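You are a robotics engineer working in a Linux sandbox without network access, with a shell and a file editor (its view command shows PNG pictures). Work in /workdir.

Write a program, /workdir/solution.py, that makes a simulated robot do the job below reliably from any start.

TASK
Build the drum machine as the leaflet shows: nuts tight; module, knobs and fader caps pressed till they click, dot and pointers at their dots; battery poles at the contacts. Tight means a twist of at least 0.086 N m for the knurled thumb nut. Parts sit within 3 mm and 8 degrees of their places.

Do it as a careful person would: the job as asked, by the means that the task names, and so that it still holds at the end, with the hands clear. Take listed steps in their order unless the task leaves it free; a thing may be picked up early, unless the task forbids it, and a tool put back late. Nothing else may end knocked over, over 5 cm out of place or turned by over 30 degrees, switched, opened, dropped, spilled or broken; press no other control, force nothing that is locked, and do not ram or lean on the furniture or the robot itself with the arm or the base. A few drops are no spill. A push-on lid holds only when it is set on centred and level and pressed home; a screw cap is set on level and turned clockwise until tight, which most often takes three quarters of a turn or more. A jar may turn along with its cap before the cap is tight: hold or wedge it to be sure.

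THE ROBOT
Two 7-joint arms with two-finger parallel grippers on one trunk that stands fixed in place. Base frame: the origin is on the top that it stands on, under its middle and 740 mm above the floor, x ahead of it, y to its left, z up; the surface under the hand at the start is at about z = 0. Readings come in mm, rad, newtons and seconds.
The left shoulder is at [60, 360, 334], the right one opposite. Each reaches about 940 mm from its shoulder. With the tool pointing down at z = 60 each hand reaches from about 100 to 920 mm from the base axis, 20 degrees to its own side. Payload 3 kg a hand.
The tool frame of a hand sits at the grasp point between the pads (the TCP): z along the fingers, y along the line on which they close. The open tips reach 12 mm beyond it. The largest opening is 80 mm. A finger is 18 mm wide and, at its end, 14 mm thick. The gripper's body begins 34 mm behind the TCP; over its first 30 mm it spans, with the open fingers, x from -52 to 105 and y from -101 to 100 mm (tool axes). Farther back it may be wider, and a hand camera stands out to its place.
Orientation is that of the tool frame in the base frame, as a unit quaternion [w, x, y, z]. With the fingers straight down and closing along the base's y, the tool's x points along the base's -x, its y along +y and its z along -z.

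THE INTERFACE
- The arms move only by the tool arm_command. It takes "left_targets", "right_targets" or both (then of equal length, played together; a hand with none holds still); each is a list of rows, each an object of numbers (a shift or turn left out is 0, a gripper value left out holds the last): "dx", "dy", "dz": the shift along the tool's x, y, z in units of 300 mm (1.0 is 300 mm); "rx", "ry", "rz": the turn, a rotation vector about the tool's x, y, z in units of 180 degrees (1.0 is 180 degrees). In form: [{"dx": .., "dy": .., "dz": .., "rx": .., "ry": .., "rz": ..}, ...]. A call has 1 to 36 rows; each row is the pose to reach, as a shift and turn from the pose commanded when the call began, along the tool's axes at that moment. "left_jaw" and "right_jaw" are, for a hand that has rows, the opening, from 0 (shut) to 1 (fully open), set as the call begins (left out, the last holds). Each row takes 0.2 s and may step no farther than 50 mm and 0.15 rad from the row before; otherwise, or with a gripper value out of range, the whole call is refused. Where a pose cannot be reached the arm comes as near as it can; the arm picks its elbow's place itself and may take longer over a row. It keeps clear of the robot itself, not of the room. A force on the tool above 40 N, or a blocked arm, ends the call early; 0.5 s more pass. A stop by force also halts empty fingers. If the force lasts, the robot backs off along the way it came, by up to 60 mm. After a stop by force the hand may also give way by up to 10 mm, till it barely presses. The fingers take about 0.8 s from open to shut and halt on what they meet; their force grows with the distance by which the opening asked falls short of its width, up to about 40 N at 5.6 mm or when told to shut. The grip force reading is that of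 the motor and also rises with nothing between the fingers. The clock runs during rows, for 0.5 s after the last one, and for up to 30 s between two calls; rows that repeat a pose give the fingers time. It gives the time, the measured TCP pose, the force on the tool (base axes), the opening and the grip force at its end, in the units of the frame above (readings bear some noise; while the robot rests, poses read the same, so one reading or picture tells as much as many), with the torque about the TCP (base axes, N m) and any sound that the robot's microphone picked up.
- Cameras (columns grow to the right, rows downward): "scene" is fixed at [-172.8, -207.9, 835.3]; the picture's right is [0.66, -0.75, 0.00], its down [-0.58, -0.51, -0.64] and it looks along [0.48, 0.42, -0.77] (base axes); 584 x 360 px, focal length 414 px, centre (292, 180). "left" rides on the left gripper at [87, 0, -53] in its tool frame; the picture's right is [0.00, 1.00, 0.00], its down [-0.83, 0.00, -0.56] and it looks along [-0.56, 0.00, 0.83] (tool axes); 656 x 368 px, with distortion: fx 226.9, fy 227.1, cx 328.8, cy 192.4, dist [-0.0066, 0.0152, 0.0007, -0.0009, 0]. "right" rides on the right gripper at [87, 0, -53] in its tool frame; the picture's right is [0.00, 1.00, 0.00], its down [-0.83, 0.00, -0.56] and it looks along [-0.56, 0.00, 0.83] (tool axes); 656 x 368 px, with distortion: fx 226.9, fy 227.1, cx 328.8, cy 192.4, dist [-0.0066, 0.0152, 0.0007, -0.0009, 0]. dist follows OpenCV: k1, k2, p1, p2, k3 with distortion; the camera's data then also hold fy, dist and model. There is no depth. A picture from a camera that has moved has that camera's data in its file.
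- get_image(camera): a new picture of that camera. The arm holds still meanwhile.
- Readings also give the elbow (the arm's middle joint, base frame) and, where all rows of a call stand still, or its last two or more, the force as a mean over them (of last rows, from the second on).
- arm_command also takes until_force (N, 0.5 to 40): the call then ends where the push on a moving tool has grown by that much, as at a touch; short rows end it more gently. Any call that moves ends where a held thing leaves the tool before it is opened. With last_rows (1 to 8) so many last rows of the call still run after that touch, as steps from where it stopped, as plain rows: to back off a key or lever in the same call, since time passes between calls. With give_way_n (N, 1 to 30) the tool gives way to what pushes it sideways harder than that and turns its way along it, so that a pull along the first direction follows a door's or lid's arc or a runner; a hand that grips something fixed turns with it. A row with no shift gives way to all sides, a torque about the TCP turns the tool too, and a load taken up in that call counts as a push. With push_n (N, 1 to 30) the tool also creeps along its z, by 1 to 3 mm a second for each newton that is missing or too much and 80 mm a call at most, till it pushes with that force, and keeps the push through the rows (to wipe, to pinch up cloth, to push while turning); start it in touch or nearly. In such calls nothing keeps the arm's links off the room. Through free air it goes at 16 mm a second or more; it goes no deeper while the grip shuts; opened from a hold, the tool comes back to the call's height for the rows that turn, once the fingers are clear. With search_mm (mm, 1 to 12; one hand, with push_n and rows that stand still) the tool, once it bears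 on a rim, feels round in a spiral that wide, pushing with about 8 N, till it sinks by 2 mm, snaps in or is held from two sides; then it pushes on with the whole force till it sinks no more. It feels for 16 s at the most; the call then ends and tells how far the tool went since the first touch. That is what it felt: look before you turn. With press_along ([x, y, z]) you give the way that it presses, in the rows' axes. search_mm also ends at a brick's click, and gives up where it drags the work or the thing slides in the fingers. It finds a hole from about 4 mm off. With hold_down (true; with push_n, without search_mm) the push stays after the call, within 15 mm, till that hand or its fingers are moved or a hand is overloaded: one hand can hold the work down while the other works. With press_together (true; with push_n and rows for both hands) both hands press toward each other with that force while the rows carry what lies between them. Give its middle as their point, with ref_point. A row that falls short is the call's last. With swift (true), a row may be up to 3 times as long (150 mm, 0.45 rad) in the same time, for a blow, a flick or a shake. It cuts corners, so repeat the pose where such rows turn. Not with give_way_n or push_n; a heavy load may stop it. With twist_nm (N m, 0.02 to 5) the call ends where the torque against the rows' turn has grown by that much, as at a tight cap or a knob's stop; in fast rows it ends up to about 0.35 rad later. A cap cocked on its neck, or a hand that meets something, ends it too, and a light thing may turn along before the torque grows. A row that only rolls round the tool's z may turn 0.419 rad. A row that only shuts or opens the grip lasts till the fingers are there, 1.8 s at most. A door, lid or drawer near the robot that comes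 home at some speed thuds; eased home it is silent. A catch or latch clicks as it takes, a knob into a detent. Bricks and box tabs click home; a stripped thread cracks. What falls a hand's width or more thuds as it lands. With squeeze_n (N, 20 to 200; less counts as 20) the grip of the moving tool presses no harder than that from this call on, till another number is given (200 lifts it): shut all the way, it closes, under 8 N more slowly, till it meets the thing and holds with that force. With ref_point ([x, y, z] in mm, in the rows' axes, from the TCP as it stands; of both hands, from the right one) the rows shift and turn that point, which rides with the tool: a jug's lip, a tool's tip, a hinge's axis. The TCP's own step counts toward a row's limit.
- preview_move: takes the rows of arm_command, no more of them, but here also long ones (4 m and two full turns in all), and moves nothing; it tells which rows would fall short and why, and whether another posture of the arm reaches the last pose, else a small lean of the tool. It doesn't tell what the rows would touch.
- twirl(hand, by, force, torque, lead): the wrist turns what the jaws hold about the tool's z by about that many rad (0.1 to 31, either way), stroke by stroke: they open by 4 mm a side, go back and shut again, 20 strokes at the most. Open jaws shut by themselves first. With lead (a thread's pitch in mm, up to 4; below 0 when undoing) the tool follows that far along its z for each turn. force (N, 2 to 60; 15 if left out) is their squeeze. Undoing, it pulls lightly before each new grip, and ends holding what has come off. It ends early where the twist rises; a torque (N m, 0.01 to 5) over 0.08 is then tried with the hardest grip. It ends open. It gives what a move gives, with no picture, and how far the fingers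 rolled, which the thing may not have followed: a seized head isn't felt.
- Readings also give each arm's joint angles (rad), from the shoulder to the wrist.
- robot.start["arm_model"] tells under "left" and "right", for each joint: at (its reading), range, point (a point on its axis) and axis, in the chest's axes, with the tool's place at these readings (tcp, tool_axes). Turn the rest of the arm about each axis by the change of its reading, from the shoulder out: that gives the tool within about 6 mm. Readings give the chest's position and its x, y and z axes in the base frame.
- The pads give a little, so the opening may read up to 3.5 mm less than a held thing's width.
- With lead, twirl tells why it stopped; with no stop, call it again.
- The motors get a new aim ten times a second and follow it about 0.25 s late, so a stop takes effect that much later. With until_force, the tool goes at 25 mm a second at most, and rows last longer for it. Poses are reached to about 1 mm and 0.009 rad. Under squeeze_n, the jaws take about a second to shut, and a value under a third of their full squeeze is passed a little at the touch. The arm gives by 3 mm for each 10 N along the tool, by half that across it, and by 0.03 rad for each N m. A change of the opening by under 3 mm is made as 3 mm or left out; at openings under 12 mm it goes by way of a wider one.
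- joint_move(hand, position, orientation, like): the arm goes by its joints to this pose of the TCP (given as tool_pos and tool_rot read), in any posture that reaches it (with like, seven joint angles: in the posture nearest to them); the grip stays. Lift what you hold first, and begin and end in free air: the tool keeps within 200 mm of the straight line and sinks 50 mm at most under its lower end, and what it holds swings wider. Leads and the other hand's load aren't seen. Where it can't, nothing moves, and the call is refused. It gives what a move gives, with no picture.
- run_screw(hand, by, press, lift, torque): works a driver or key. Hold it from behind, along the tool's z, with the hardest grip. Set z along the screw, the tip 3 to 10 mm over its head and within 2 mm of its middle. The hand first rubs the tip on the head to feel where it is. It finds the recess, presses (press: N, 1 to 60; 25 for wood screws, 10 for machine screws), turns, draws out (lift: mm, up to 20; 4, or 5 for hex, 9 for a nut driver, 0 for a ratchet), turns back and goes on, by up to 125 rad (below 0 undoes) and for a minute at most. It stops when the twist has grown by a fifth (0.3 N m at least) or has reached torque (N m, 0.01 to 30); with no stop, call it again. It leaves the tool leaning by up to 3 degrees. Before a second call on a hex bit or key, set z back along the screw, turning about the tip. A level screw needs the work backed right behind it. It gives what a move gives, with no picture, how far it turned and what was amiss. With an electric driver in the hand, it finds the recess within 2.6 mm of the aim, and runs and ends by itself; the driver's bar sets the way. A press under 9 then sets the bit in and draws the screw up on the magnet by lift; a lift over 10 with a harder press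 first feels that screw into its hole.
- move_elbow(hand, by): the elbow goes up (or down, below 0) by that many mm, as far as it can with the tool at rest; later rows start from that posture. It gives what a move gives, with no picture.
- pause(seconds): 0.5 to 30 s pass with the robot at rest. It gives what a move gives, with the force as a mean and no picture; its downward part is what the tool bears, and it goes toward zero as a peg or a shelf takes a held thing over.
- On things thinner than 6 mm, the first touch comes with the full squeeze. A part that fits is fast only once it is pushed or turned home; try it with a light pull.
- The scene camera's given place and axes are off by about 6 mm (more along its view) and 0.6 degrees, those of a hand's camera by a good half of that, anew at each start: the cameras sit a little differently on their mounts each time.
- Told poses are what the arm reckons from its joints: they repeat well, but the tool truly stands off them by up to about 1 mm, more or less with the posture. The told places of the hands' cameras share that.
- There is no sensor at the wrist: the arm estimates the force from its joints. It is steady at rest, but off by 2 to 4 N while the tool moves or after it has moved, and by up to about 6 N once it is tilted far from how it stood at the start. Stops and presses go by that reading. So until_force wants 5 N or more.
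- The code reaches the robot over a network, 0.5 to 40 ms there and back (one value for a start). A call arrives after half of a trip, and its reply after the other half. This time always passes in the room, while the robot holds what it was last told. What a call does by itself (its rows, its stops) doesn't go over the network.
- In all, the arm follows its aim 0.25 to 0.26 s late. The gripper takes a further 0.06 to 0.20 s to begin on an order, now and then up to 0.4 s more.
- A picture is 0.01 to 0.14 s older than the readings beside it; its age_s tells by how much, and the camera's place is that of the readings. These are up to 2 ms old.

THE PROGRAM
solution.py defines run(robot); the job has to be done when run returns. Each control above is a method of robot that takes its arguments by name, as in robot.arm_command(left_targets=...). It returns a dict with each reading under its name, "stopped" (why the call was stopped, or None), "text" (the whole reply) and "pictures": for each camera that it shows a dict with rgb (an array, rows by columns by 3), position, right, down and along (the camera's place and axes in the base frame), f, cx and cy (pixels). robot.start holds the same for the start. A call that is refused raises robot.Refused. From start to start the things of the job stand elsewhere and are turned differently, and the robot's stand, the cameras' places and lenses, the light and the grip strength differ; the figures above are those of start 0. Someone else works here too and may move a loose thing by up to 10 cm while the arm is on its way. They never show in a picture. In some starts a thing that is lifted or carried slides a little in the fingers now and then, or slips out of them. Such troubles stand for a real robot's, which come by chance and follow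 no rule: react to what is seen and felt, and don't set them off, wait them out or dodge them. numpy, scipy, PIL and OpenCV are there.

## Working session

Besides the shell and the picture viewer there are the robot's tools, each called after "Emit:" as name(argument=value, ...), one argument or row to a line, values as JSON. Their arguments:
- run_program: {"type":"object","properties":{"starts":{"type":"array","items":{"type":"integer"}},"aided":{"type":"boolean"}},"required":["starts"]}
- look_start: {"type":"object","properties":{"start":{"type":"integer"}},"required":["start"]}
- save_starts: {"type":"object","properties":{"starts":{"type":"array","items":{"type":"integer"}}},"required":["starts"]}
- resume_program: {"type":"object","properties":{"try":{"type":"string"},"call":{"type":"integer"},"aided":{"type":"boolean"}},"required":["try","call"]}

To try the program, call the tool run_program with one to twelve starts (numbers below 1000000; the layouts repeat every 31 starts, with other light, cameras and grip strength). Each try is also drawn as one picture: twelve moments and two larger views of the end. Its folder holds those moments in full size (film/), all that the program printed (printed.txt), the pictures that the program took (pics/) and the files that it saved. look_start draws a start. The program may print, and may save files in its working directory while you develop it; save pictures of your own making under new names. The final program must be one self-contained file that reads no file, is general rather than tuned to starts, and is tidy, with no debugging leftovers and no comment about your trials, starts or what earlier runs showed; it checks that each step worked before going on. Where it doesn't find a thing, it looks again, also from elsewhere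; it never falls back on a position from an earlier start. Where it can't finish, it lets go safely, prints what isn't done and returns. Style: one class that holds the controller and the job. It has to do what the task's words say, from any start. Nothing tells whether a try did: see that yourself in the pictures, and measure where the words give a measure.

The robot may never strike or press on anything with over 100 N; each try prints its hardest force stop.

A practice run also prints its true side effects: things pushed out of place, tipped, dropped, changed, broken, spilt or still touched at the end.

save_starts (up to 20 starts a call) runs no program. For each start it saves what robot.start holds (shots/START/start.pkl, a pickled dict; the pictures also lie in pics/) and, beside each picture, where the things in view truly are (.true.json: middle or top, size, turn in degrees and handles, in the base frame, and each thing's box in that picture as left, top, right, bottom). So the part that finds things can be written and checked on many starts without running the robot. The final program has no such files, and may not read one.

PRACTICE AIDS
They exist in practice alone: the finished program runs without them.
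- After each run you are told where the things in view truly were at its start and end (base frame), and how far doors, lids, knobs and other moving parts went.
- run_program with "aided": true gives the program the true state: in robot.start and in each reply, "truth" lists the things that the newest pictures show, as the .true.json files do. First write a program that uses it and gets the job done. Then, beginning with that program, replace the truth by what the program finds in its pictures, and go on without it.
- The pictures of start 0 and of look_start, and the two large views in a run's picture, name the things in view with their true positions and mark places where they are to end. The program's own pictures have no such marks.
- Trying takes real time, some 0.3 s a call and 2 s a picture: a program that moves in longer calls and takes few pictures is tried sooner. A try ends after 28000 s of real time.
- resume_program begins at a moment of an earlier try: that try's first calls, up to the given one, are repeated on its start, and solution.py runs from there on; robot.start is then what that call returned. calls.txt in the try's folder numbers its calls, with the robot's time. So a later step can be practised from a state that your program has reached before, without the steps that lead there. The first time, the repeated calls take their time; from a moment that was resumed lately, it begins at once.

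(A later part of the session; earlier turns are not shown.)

Emit:
run_program(
  starts=[1012,1013,1014,1015,1016,1017,1018,1019,1020,1021,1022,1023],
  aided=true,
)

```text
start 1012: the program ran to its end; ended at 1184 s after 653 calls; force stops 0; side effects: none; picture: runs/055_start1012/film.png
truly, at the start (base frame, mm): drum machine case middle [276.0, 21.0, 26.0], turned -177.0 degrees; square battery middle [475.0, 206.0, 9.0], turned 110.0 degrees; red drum pad middle [168.0, -211.0, 9.0], turned 89.0 degrees; blue drum pad middle [556.0, -331.0, 9.0], turned -57.0 degrees; yellow drum pad middle [215.0, -155.0, 9.0], turned 173.0 degrees; blue drum pad middle [251.0, -279.0, 9.0], turned -127.0 degrees; yellow drum pad middle [476.0, -271.0, 9.0], turned -95.0 degrees; red drum pad middle [449.0, 73.0, 9.0], turned 112.0 degrees; face plate middle [322.0, 308.0, 9.0], turned 6.0 degrees; sound module middle [556.0, 284.0, 8.0], turned 173.0 degrees; knurled thumb nut middle [327.0, -264.0, 6.0], turned 4.0 degrees; knurled thumb nut middle [387.0, -220.0, 6.0], turned 102.0 degrees; knurled thumb nut middle [421.0, -268.0, 6.0], turned -57.0 degrees; knurled thumb nut middle [197.0, -358.0, 6.0], turned 107.0 degrees; black pointer knob middle [391.0, -118.0, 9.0], turned 143.0 degrees; teal pointer knob middle [330.0, -352.0, 9.0], turned -19.0 degrees
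truly, at the end (base frame, mm): drum machine case middle [326.0, 58.0, 26.0], turned -178.0 degrees; red drum pad middle [367.0, 123.0, 37.0], turned 91.0 degrees; blue drum pad middle [324.0, 122.0, 37.0], turned 2.0 degrees; yellow drum pad middle [326.0, 75.0, 37.0], turned -88.0 degrees; blue drum pad middle [369.0, 77.0, 37.0], turned -89.0 degrees; yellow drum pad middle [282.0, 120.0, 37.0], turned -88.0 degrees; red drum pad middle [283.0, 74.0, 37.0], turned 92.0 degrees; face plate middle [326.0, 58.0, 45.0], turned -178.0 degrees; knurled thumb nut middle [237.0, -20.0, 45.0], turned -20.0 degrees; knurled thumb nut middle [232.0, 130.0, 45.0], turned -153.0 degrees; knurled thumb nut middle [420.0, -15.0, 45.0], turned -53.0 degrees; knurled thumb nut middle [416.0, 135.0, 45.0], turned -137.0 degrees; black pointer knob middle [382.0, -9.0, 49.0], turned 178.0 degrees; teal pointer knob middle [274.0, -12.0, 49.0], turned 180.0 degrees; black pointer knob middle [310.0, -11.0, 49.0], turned -179.0 degrees; teal pointer knob middle [346.0, -10.0, 49.0], turned -176.0 degrees

start 1013: the program ran to its end; ended at 1098 s after 600 calls; force stops 0; side effects: none; picture: runs/055_start1013/film.png
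truly, at the start (base frame, mm): drum machine case middle [353.0, -9.0, 26.0], turned -174.0 degrees; square battery middle [475.0, 180.0, 9.0], turned 73.0 degrees; red drum pad middle [179.0, -11.0, 9.0], turned 97.0 degrees; blue drum pad middle [231.0, -232.0, 9.0], turned -175.0 degrees; yellow drum pad middle [366.0, -250.0, 9.0], turned -81.0 degrees; blue drum pad middle [238.0, -343.0, 9.0], turned 158.0 degrees; yellow drum pad middle [532.0, -209.0, 9.0], turned 138.0 degrees; red drum pad middle [208.0, 144.0, 9.0], turned -128.0 degrees; face plate middle [302.0, 301.0, 9.0], turned -174.0 degrees; sound module middle [495.0, 297.0, 8.0], turned 47.0 degrees; knurled thumb nut middle [335.0, -199.0, 6.0], turned 66.0 degrees; knurled thumb nut middle [91.0, -72.0, 6.0], turned 140.0 degrees; knurled thumb nut middle [182.0, -252.0, 6.0], turned -45.0 degrees; knurled thumb nut middle [605.0, -285.0, 6.0], turned 169.0 degrees; black pointer knob middle [346.0, -139.0, 9.0], turned 88.0 degrees; teal pointer knob middle [434.0, -282.0, 9.0], turned 152.0 degrees
truly, at the end (base frame, mm): drum machine case middle [351.0, -8.0, 26.0], turned -175.0 degrees; red drum pad middle [307.0, 7.0, 37.0], turned 95.0 degrees; blue drum pad middle [392.0, 14.0, 37.0], turned -175.0 degrees; yellow drum pad middle [349.0, 11.0, 37.0], turned -85.0 degrees; blue drum pad middle [346.0, 56.0, 37.0], turned -175.0 degrees; yellow drum pad middle [303.0, 53.0, 37.0], turned 94.0 degrees; red drum pad middle [388.0, 60.0, 37.0], turned -175.0 degrees; face plate middle [351.0, -7.0, 45.0], turned -175.0 degrees; knurled thumb nut middle [253.0, 59.0, 45.0], turned 138.0 degrees; knurled thumb nut middle [266.0, -90.0, 45.0], turned 88.0 degrees; knurled thumb nut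 middle [437.0, 75.0, 45.0], turned 83.0 degrees; knurled thumb nut middle [449.0, -75.0, 45.0], turned -151.0 degrees; black pointer knob middle [339.0, -77.0, 49.0], turned -174.0 degrees; teal pointer knob middle [303.0, -80.0, 49.0], turned -179.0 degrees; black pointer knob middle [411.0, -71.0, 49.0], turned -173.0 degrees; teal pointer knob middle [375.0, -74.0, 49.0], turned -174.0 degrees

start 1014: the program ran to its end; ended at 1181 s after 627 calls; force stops 2, the hardest at 40 N; side effects: none; picture: runs/055_start1014/film.png
truly, at the start (base frame, mm): drum machine case middle [271.0, 127.0, 26.0], turned -157.0 degrees; square battery middle [459.0, 143.0, 9.0], turned -174.0 degrees; red drum pad middle [315.0, -118.0, 9.0], turned -99.0 degrees; blue drum pad middle [122.0, -221.0, 9.0], turned -140.0 degrees; yellow drum pad middle [129.0, -65.0, 9.0], turned -178.0 degrees; blue drum pad middle [276.0, -234.0, 9.0], turned 179.0 degrees; yellow drum pad middle [423.0, -279.0, 9.0], turned -146.0 degrees; red drum pad middle [584.0, -236.0, 9.0], turned 105.0 degrees; face plate middle [345.0, 423.0, 9.0], turned -37.0 degrees; sound module middle [600.0, 365.0, 8.0], turned 126.0 degrees; knurled thumb nut middle [228.0, -141.0, 6.0], turned -169.0 degrees; knurled thumb nut middle [459.0, 3.0, 6.0], turned 16.0 degrees; knurled thumb nut middle [225.0, -224.0, 6.0], turned 165.0 degrees; knurled thumb nut middle [487.0, -225.0, 6.0], turned 56.0 degrees; black pointer knob middle [235.0, -56.0, 9.0], turned 62.0 degrees; teal pointer knob middle [410.0, -45.0, 9.0], turned -30.0 degrees
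truly, at the end (base frame, mm): drum machine case middle [266.0, 129.0, 26.0], turned -156.0 degrees; red drum pad middle [280.0, 204.0, 37.0], turned -66.0 degrees; blue drum pad middle [241.0, 187.0, 37.0], turned -156.0 degrees; yellow drum pad middle [259.0, 145.0, 37.0], turned -156.0 degrees; blue drum pad middle [298.0, 162.0, 37.0], turned 114.0 degrees; yellow drum pad middle [202.0, 170.0, 37.0], turned -66.0 degrees; red drum pad middle [220.0, 128.0, 37.0], turned -156.0 degrees; face plate middle [266.0, 129.0, 45.0], turned -156.0 degrees; knurled thumb nut middle [212.0, 23.0, 45.0], turned -175.0 degrees; knurled thumb nut middle [381.0, 97.0, 45.0], turned 12.0 degrees; knurled thumb nut middle [321.0, 234.0, 45.0], turned -154.0 degrees; knurled thumb nut middle [152.0, 160.0, 45.0], turned 147.0 degrees; black pointer knob middle [343.0, 88.0, 49.0], turned -156.0 degrees; teal pointer knob middle [310.0, 74.0, 49.0], turned -158.0 degrees; black pointer knob middle [277.0, 59.0, 49.0], turned -158.0 degrees; teal pointer knob middle [244.0, 45.0, 49.0], turned -160.0 degrees

start 1015: the program ran to its end; ended at 1233 s after 708 calls; force stops 0; side effects: none; picture: runs/055_start1015/film.png
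truly, at the start (base frame, mm): drum machine case middle [294.0, 64.0, 26.0], turned -89.0 degrees; square battery middle [459.0, 199.0, 9.0], turned -169.0 degrees; red drum pad middle [279.0, -139.0, 9.0], turned -32.0 degrees; blue drum pad middle [351.0, -166.0, 9.0], turned -23.0 degrees; yellow drum pad middle [263.0, -273.0, 9.0], turned -98.0 degrees; blue drum pad middle [182.0, -237.0, 9.0], turned -105.0 degrees; yellow drum pad middle [484.0, -207.0, 9.0], turned 51.0 degrees; face plate middle [275.0, 400.0, 9.0], turned -66.0 degrees; sound module middle [458.0, 353.0, 8.0], turned -177.0 degrees; knurled thumb nut middle [414.0, -178.0, 6.0], turned 145.0 degrees; knurled thumb nut middle [620.0, -165.0, 6.0], turned 95.0 degrees; black pointer knob middle [341.0, -106.0, 9.0], turned -89.0 degrees; teal pointer knob middle [368.0, -277.0, 9.0], turned -2.0 degrees; black pointer knob middle [444.0, -89.0, 9.0], turned -84.0 degrees; teal pointer knob middle [558.0, -243.0, 9.0], turned 21.0 degrees; fader cap middle [440.0, -6.0, 7.0], turned -102.0 degrees
truly, at the end (base frame, mm): drum machine case middle [290.0, 63.0, 26.0], turned -87.0 degrees; red drum pad middle [274.0, 19.0, 37.0], turned 3.0 degrees; blue drum pad middle [270.0, 105.0, 37.0], turned 3.0 degrees; yellow drum pad middle [228.0, 18.0, 37.0], turned 93.0 degrees; blue drum pad middle [226.0, 60.0, 37.0], turned -88.0 degrees; yellow drum pad middle [272.0, 63.0, 37.0], turned 93.0 degrees; red drum pad middle [224.0, 103.0, 37.0], turned 3.0 degrees; face plate middle [290.0, 63.0, 45.0], turned -87.0 degrees; knurled thumb nut middle [369.0, -25.0, 45.0], turned 0.0 degrees; knurled thumb nut middle [219.0, -32.0, 45.0], turned 138.0 degrees; knurled thumb nut middle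 [211.0, 152.0, 45.0], turned 138.0 degrees; knurled thumb nut middle [361.0, 158.0, 45.0], turned -172.0 degrees; black pointer knob middle [359.0, 48.0, 49.0], turned -85.0 degrees; teal pointer knob middle [360.0, 12.0, 49.0], turned -89.0 degrees; black pointer knob middle [356.0, 120.0, 49.0], turned -84.0 degrees; teal pointer knob middle [357.0, 84.0, 49.0], turned -87.0 degrees

start 1016: the program ran to its end; ended at 1557 s after 881 calls; force stops 0; side effects: none; picture: runs/055_start1016/film.png
truly, at the start (base frame, mm): drum machine case middle [295.0, 320.0, 26.0], turned -111.0 degrees; square battery middle [484.0, 619.0, 9.0], turned -43.0 degrees; red drum pad middle [111.0, -58.0, 9.0], turned 54.0 degrees; blue drum pad middle [84.0, 167.0, 9.0], turned -123.0 degrees; yellow drum pad middle [226.0, 43.0, 9.0], turned -116.0 degrees; blue drum pad middle [489.0, 204.0, 9.0], turned -89.0 degrees; yellow drum pad middle [519.0, -3.0, 9.0], turned 99.0 degrees; red drum pad middle [285.0, 121.0, 9.0], turned 34.0 degrees; face plate middle [217.0, 617.0, 9.0], turned -38.0 degrees; sound module middle [455.0, 332.0, 8.0], turned -110.0 degrees; knurled thumb nut middle [433.0, -90.0, 6.0], turned -85.0 degrees; knurled thumb nut middle [242.0, -30.0, 6.0], turned -14.0 degrees; knurled thumb nut middle [354.0, -70.0, 6.0], turned -32.0 degrees; knurled thumb nut middle [257.0, -83.0, 6.0], turned 56.0 degrees; black pointer knob middle [355.0, 132.0, 9.0], turned -66.0 degrees; teal pointer knob middle [321.0, -23.0, 9.0], turned -85.0 degrees
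truly, at the end (base frame, mm): drum machine case middle [294.0, 318.0, 26.0], turned -111.0 degrees; red drum pad middle [262.0, 285.0, 37.0], turned 69.0 degrees; blue drum pad middle [292.0, 365.0, 37.0], turned -111.0 degrees; yellow drum pad middle [277.0, 325.0, 37.0], turned -111.0 degrees; blue drum pad middle [234.0, 342.0, 37.0], turned 69.0 degrees; yellow drum pad middle [219.0, 302.0, 37.0], turned 159.0 degrees; red drum pad middle [249.0, 382.0, 37.0], turned -111.0 degrees; face plate middle [294.0, 318.0, 45.0], turned -111.0 degrees; knurled thumb nut middle [257.0, 431.0, 45.0], turned 179.0 degrees; knurled thumb nut middle [397.0, 377.0, 45.0], turned 60.0 degrees; knurled thumb nut middle [331.0, 206.0, 45.0], turned -80.0 degrees; knurled thumb nut middle [191.0, 260.0, 45.0], turned 103.0 degrees; black pointer knob middle [377.0, 344.0, 49.0], turned -108.0 degrees; teal pointer knob middle [338.0, 244.0, 49.0], turned -111.0 degrees; black pointer knob middle [351.0, 277.0, 49.0], turned -109.0 degrees; teal pointer knob middle [364.0, 311.0, 49.0], turned -114.0 degrees

start 1017: the program ran to its end; ended at 1137 s after 637 calls; force stops 0; side effects: none; picture: runs/055_start1017/film.png
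truly, at the start (base frame, mm): drum machine case middle [361.0, 83.0, 26.0], turned -179.0 degrees; square battery middle [143.0, 23.0, 9.0], turned 108.0 degrees; red drum pad middle [187.0, -134.0, 9.0], turned -93.0 degrees; blue drum pad middle [73.0, -216.0, 9.0], turned -51.0 degrees; yellow drum pad middle [336.0, -60.0, 9.0], turned 159.0 degrees; blue drum pad middle [187.0, -216.0, 9.0], turned 59.0 degrees; yellow drum pad middle [369.0, -159.0, 9.0], turned 170.0 degrees; red drum pad middle [177.0, -76.0, 9.0], turned 102.0 degrees; face plate middle [270.0, 337.0, 9.0], turned -119.0 degrees; sound module middle [446.0, 458.0, 8.0], turned -47.0 degrees; knurled thumb nut middle [193.0, -3.0, 6.0], turned 143.0 degrees; knurled thumb nut middle [567.0, -221.0, 6.0], turned 42.0 degrees; knurled thumb nut middle [514.0, -169.0, 6.0], turned -83.0 degrees; knurled thumb nut middle [337.0, -284.0, 6.0], turned 57.0 degrees; black pointer knob middle [440.0, -46.0, 9.0], turned -57.0 degrees; teal pointer knob middle [382.0, -252.0, 9.0], turned -139.0 degrees
truly, at the end (base frame, mm): drum machine case middle [360.0, 84.0, 26.0], turned -179.0 degrees; red drum pad middle [402.0, 149.0, 37.0], turned -89.0 degrees; blue drum pad middle [359.0, 148.0, 37.0], turned 1.0 degrees; yellow drum pad middle [316.0, 148.0, 37.0], turned 91.0 degrees; blue drum pad middle [402.0, 103.0, 37.0], turned 91.0 degrees; yellow drum pad middle [359.0, 102.0, 37.0], turned -179.0 degrees; red drum pad middle [316.0, 101.0, 37.0], turned -179.0 degrees; face plate middle [360.0, 84.0, 45.0], turned -179.0 degrees; knurled thumb nut middle [267.0, 158.0, 45.0], turned 120.0 degrees; knurled thumb nut middle [269.0, 8.0, 45.0], turned 139.0 degrees; knurled thumb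 nut middle [453.0, 10.0, 45.0], turned -75.0 degrees; knurled thumb nut middle [451.0, 160.0, 45.0], turned 60.0 degrees; black pointer knob middle [343.0, 16.0, 49.0], turned 179.0 degrees; teal pointer knob middle [379.0, 16.0, 49.0], turned -179.0 degrees; black pointer knob middle [415.0, 17.0, 49.0], turned -177.0 degrees; teal pointer knob middle [307.0, 15.0, 49.0], turned 180.0 degrees

start 1018: the program ran to its end; ended at 1118 s after 602 calls; force stops 0; side effects: none; picture: runs/055_start1018/film.png
truly, at the start (base frame, mm): drum machine case middle [308.0, 101.0, 26.0], turned -85.0 degrees; square battery middle [438.0, 400.0, 9.0], turned -113.0 degrees; red drum pad middle [478.0, 75.0, 9.0], turned 168.0 degrees; blue drum pad middle [170.0, -302.0, 9.0], turned -103.0 degrees; yellow drum pad middle [243.0, -183.0, 9.0], turned 163.0 degrees; blue drum pad middle [101.0, 87.0, 9.0], turned -136.0 degrees; yellow drum pad middle [374.0, -66.0, 9.0], turned 112.0 degrees; red drum pad middle [109.0, -159.0, 9.0], turned 51.0 degrees; face plate middle [267.0, 375.0, 9.0], turned -156.0 degrees; sound module middle [578.0, 363.0, 8.0], turned 33.0 degrees; knurled thumb nut middle [231.0, -81.0, 6.0], turned 20.0 degrees; knurled thumb nut middle [450.0, 140.0, 6.0], turned 93.0 degrees; knurled thumb nut middle [460.0, 9.0, 6.0], turned 58.0 degrees; knurled thumb nut middle [400.0, -146.0, 6.0], turned 92.0 degrees; black pointer knob middle [457.0, -34.0, 9.0], turned -61.0 degrees; teal pointer knob middle [358.0, -133.0, 9.0], turned -47.0 degrees
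truly, at the end (base frame, mm): drum machine case middle [305.0, 99.0, 26.0], turned -85.0 degrees; red drum pad middle [292.0, 55.0, 37.0], turned -85.0 degrees; blue drum pad middle [242.0, 93.0, 37.0], turned -85.0 degrees; yellow drum pad middle [246.0, 51.0, 37.0], turned -175.0 degrees; blue drum pad middle [284.0, 141.0, 37.0], turned -175.0 degrees; yellow drum pad middle [288.0, 98.0, 37.0], turned 95.0 degrees; red drum pad middle [238.0, 136.0, 37.0], turned 95.0 degrees; face plate middle [305.0, 99.0, 45.0], turned -85.0 degrees; knurled thumb nut middle [222.0, 184.0, 45.0], turned 34.0 degrees; knurled thumb nut middle [372.0, 198.0, 45.0], turned 79.0 degrees; knurled thumb nut middle [389.0, 15.0, 45.0], turned 129.0 degrees; knurled thumb nut middle [239.0, 1.0, 45.0], turned 111.0 degrees; black pointer knob middle [368.0, 160.0, 49.0], turned -84.0 degrees; teal pointer knob middle [372.0, 124.0, 49.0], turned -84.0 degrees; black pointer knob middle [375.0, 88.0, 49.0], turned -88.0 degrees; teal pointer knob middle [378.0, 52.0, 49.0], turned -86.0 degrees

start 1019: the program ran to its end; ended at 1123 s after 599 calls; force stops 0; side effects: none; picture: runs/055_start1019/film.png
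truly, at the start (base frame, mm): drum machine case middle [320.0, 85.0, 26.0], turned -90.0 degrees; square battery middle [419.0, 335.0, 9.0], turned -167.0 degrees; red drum pad middle [129.0, 106.0, 9.0], turned -43.0 degrees; blue drum pad middle [488.0, -233.0, 9.0], turned 16.0 degrees; yellow drum pad middle [216.0, -95.0, 9.0], turned 137.0 degrees; blue drum pad middle [88.0, -182.0, 9.0], turned -93.0 degrees; yellow drum pad middle [70.0, -73.0, 9.0], turned -118.0 degrees; red drum pad middle [224.0, -162.0, 9.0], turned 63.0 degrees; face plate middle [255.0, 403.0, 9.0], turned -74.0 degrees; sound module middle [458.0, 220.0, 8.0], turned 125.0 degrees; knurled thumb nut middle [283.0, -180.0, 6.0], turned -130.0 degrees; knurled thumb nut middle [331.0, -275.0, 6.0], turned -63.0 degrees; knurled thumb nut middle [451.0, 88.0, 6.0], turned 45.0 degrees; knurled thumb nut middle [492.0, 131.0, 6.0], turned 4.0 degrees; black pointer knob middle [466.0, 10.0, 9.0], turned -63.0 degrees; teal pointer knob middle [359.0, -67.0, 9.0], turned -103.0 degrees
truly, at the end (base frame, mm): drum machine case middle [318.0, 85.0, 26.0], turned -90.0 degrees; red drum pad middle [254.0, 128.0, 37.0], turned -90.0 degrees; blue drum pad middle [300.0, 128.0, 37.0], turned 90.0 degrees; yellow drum pad middle [301.0, 85.0, 37.0], turned 180.0 degrees; blue drum pad middle [255.0, 85.0, 37.0], turned -90.0 degrees; yellow drum pad middle [255.0, 42.0, 37.0], turned -90.0 degrees; red drum pad middle [300.0, 42.0, 37.0], turned 90.0 degrees; face plate middle [319.0, 85.0, 45.0], turned -90.0 degrees; knurled thumb nut middle [244.0, -7.0, 45.0], turned -147.0 degrees; knurled thumb nut middle [243.0, 177.0, 45.0], turned -54.0 degrees; knurled thumb nut middle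 [393.0, 177.0, 45.0], turned -127.0 degrees; knurled thumb nut middle [394.0, -7.0, 45.0], turned 7.0 degrees; black pointer knob middle [386.0, 67.0, 49.0], turned -88.0 degrees; teal pointer knob middle [387.0, 31.0, 49.0], turned -87.0 degrees; black pointer knob middle [386.0, 139.0, 49.0], turned -92.0 degrees; teal pointer knob middle [386.0, 103.0, 49.0], turned -90.0 degrees

start 1020: the program ran to its end; ended at 1717 s after 1067 calls; force stops 0; side effects: none; picture: runs/055_start1020/film.png
truly, at the start (base frame, mm): drum machine case middle [264.0, 126.0, 26.0], turned -6.0 degrees; square battery middle [452.0, 216.0, 9.0], turned 97.0 degrees; red drum pad middle [292.0, -97.0, 9.0], turned -107.0 degrees; yellow drum pad middle [224.0, -129.0, 9.0], turned 156.0 degrees; blue drum pad middle [366.0, -116.0, 9.0], turned 4.0 degrees; yellow drum pad middle [535.0, -262.0, 9.0], turned -6.0 degrees; red drum pad middle [439.0, 47.0, 9.0], turned -91.0 degrees; face plate middle [317.0, 409.0, 9.0], turned -58.0 degrees; sound module middle [468.0, 117.0, 8.0], turned 115.0 degrees; knurled thumb nut middle [439.0, -18.0, 6.0], turned -171.0 degrees; knurled thumb nut middle [473.0, -150.0, 6.0], turned 160.0 degrees; knurled thumb nut middle [379.0, -186.0, 6.0], turned -132.0 degrees; knurled thumb nut middle [349.0, -273.0, 6.0], turned 149.0 degrees; black pointer knob middle [240.0, -28.0, 9.0], turned -81.0 degrees; teal pointer knob middle [420.0, -229.0, 9.0], turned -62.0 degrees; black pointer knob middle [327.0, -46.0, 9.0], turned -59.0 degrees
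truly, at the end (base frame, mm): drum machine case middle [261.0, 124.0, 26.0], turned -6.0 degrees; red drum pad middle [211.0, 65.0, 37.0], turned -96.0 degrees; blue drum pad middle [254.0, 61.0, 37.0], turned -97.0 degrees; yellow drum pad middle [297.0, 56.0, 37.0], turned 173.0 degrees; blue drum pad middle [217.0, 111.0, 37.0], turned -7.0 degrees; yellow drum pad middle [259.0, 106.0, 37.0], turned 83.0 degrees; red drum pad middle [302.0, 101.0, 37.0], turned -97.0 degrees; face plate middle [261.0, 124.0, 45.0], turned -6.0 degrees; knurled thumb nut middle [179.0, 209.0, 45.0], turned -128.0 degrees; knurled thumb nut middle [344.0, 39.0, 45.0], turned -170.0 degrees; knurled thumb nut middle [361.0, 188.0, 45.0], turned -135.0 degrees; knurled thumb nut middle [162.0, 60.0, 45.0], turned 176.0 degrees; black pointer knob middle [287.0, 189.0, 49.0], turned -8.0 degrees; teal pointer knob middle [251.0, 194.0, 49.0], turned -9.0 degrees; black pointer knob middle [216.0, 198.0, 49.0], turned -9.0 degrees; teal pointer knob middle [323.0, 185.0, 49.0], turned -3.0 degrees

start 1021: the program ran to its end; ended at 1480 s after 900 calls; force stops 0; side effects: none; picture: runs/055_start1021/film.png
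truly, at the start (base frame, mm): drum machine case middle [332.0, 206.0, 26.0], turned -87.0 degrees; square battery middle [448.0, 566.0, 9.0], turned -103.0 degrees; red drum pad middle [212.0, -169.0, 9.0], turned -129.0 degrees; blue drum pad middle [120.0, -147.0, 9.0], turned -149.0 degrees; yellow drum pad middle [142.0, 29.0, 9.0], turned 18.0 degrees; blue drum pad middle [489.0, 95.0, 9.0], turned -99.0 degrees; yellow drum pad middle [241.0, 33.0, 9.0], turned 174.0 degrees; red drum pad middle [198.0, -89.0, 9.0], turned 88.0 degrees; face plate middle [283.0, 533.0, 9.0], turned -2.0 degrees; sound module middle [468.0, 305.0, 8.0], turned 20.0 degrees; knurled thumb nut middle [199.0, 265.0, 6.0], turned 24.0 degrees; knurled thumb nut middle [594.0, -116.0, 6.0], turned -175.0 degrees; knurled thumb nut middle [278.0, -11.0, 6.0], turned -172.0 degrees; knurled thumb nut middle [393.0, -159.0, 6.0], turned -68.0 degrees; black pointer knob middle [345.0, -9.0, 9.0], turned -108.0 degrees; teal pointer knob middle [274.0, -104.0, 9.0], turned 95.0 degrees
truly, at the end (base frame, mm): drum machine case middle [332.0, 206.0, 26.0], turned -88.0 degrees; red drum pad middle [266.0, 246.0, 37.0], turned -88.0 degrees; blue drum pad middle [268.0, 203.0, 37.0], turned -178.0 degrees; yellow drum pad middle [270.0, 161.0, 37.0], turned -88.0 degrees; blue drum pad middle [312.0, 248.0, 37.0], turned -87.0 degrees; yellow drum pad middle [314.0, 206.0, 37.0], turned -178.0 degrees; red drum pad middle [316.0, 163.0, 37.0], turned 92.0 degrees; face plate middle [332.0, 207.0, 45.0], turned -88.0 degrees; knurled thumb nut middle [253.0, 295.0, 45.0], turned 158.0 degrees; knurled thumb nut middle [261.0, 111.0, 45.0], turned -65.0 degrees; knurled thumb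 nut middle [403.0, 301.0, 45.0], turned -41.0 degrees; knurled thumb nut middle [411.0, 117.0, 45.0], turned 32.0 degrees; black pointer knob middle [398.0, 263.0, 49.0], turned -88.0 degrees; teal pointer knob middle [399.0, 227.0, 49.0], turned -87.0 degrees; black pointer knob middle [401.0, 191.0, 49.0], turned -92.0 degrees; teal pointer knob middle [402.0, 155.0, 49.0], turned -90.0 degrees

start 1022: the program ran to its end; ended at 1100 s after 580 calls; force stops 1, the hardest at 40 N; side effects: none; picture: runs/055_start1022/film.png
truly, at the start (base frame, mm): drum machine case middle [315.0, 52.0, 26.0], turned -92.0 degrees; square battery middle [570.0, 316.0, 9.0], turned -49.0 degrees; red drum pad middle [458.0, -36.0, 9.0], turned 4.0 degrees; blue drum pad middle [282.0, -224.0, 9.0], turned 50.0 degrees; blue drum pad middle [315.0, -158.0, 9.0], turned 81.0 degrees; face plate middle [219.0, 345.0, 9.0], turned -90.0 degrees; sound module middle [483.0, 212.0, 8.0], turned 136.0 degrees; knurled thumb nut middle [485.0, 99.0, 6.0], turned 25.0 degrees; knurled thumb nut middle [489.0, -163.0, 6.0], turned 118.0 degrees; knurled thumb nut middle [365.0, -299.0, 6.0], turned 85.0 degrees; black pointer knob middle [384.0, -124.0, 9.0], turned -55.0 degrees; teal pointer knob middle [382.0, -241.0, 9.0], turned -69.0 degrees; black pointer knob middle [452.0, -177.0, 9.0], turned -88.0 degrees; teal pointer knob middle [302.0, -303.0, 9.0], turned 152.0 degrees; fader cap middle [404.0, -175.0, 7.0], turned -58.0 degrees; fader cap middle [533.0, -258.0, 7.0], turned 172.0 degrees
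truly, at the end (base frame, mm): drum machine case middle [314.0, 51.0, 26.0], turned -92.0 degrees; red drum pad middle [294.0, 9.0, 37.0], turned -92.0 degrees; blue drum pad middle [250.0, 53.0, 37.0], turned 87.0 degrees; yellow drum pad middle [296.0, 51.0, 37.0], turned 88.0 degrees; blue drum pad middle [297.0, 94.0, 37.0], turned 88.0 degrees; yellow drum pad middle [248.0, 10.0, 37.0], turned 178.0 degrees; red drum pad middle [252.0, 96.0, 37.0], turned 178.0 degrees; face plate middle [314.0, 51.0, 45.0], turned -92.0 degrees; knurled thumb nut middle [385.0, -44.0, 45.0], turned -179.0 degrees; knurled thumb nut middle [392.0, 140.0, 45.0], turned -97.0 degrees; knurled thumb nut middle [242.0, 145.0, 45.0], turned -105.0 degrees; black pointer knob middle [381.0, 30.0, 49.0], turned -93.0 degrees; teal pointer knob middle [382.0, 66.0, 49.0], turned -93.0 degrees; teal pointer knob middle [380.0, -6.0, 49.0], turned -92.0 degrees; fader cap middle [305.0, 138.0, 47.0], turned -92.0 degrees; fader cap middle [323.0, -37.0, 47.0], turned -92.0 degrees

start 1023: the program ran to its end; ended at 1212 s after 688 calls; force stops 0; side effects: none; picture: runs/055_start1023/film.png
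truly, at the start (base frame, mm): drum machine case middle [320.0, 281.0, 26.0], turned -90.0 degrees; square battery middle [466.0, 357.0, 9.0], turned -48.0 degrees; red drum pad middle [259.0, 19.0, 9.0], turned 81.0 degrees; blue drum pad middle [134.0, 75.0, 9.0], turned -90.0 degrees; yellow drum pad middle [350.0, 106.0, 9.0], turned -10.0 degrees; blue drum pad middle [478.0, -61.0, 9.0], turned 114.0 degrees; yellow drum pad middle [128.0, 146.0, 9.0], turned -118.0 degrees; red drum pad middle [143.0, -26.0, 9.0], turned 173.0 degrees; face plate middle [210.0, 562.0, 9.0], turned -28.0 degrees; sound module middle [442.0, 704.0, 8.0], turned 118.0 degrees; knurled thumb nut middle [478.0, 62.0, 6.0], turned -100.0 degrees; knurled thumb nut middle [181.0, -122.0, 6.0], turned 113.0 degrees; knurled thumb nut middle [558.0, -19.0, 6.0], turned -24.0 degrees; knurled thumb nut middle [450.0, 165.0, 6.0], turned 102.0 degrees; black pointer knob middle [485.0, 108.0, 9.0], turned -103.0 degrees; teal pointer knob middle [371.0, 33.0, 9.0], turned -67.0 degrees
truly, at the end (base frame, mm): drum machine case middle [335.0, 270.0, 26.0], turned -80.0 degrees; red drum pad middle [265.0, 301.0, 37.0], turned 100.0 degrees; blue drum pad middle [310.0, 309.0, 37.0], turned -80.0 degrees; yellow drum pad middle [317.0, 267.0, 37.0], turned 10.0 degrees; blue drum pad middle [272.0, 259.0, 37.0], turned -170.0 degrees; yellow drum pad middle [280.0, 216.0, 37.0], turned -80.0 degrees; red drum pad middle [325.0, 224.0, 37.0], turned 100.0 degrees; face plate middle [335.0, 270.0, 45.0], turned -80.0 degrees; knurled thumb nut middle [425.0, 192.0, 45.0], turned -54.0 degrees; knurled thumb nut middle [245.0, 348.0, 45.0], turned 129.0 degrees; knurled thumb nut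 middle [277.0, 166.0, 45.0], turned -3.0 degrees; knurled thumb nut middle [393.0, 374.0, 45.0], turned -180.0 degrees; black pointer knob middle [405.0, 264.0, 49.0], turned -80.0 degrees; teal pointer knob middle [399.0, 299.0, 49.0], turned -80.0 degrees; black pointer knob middle [392.0, 335.0, 49.0], turned -80.0 degrees; teal pointer knob middle [411.0, 229.0, 49.0], turned -81.0 degrees
```

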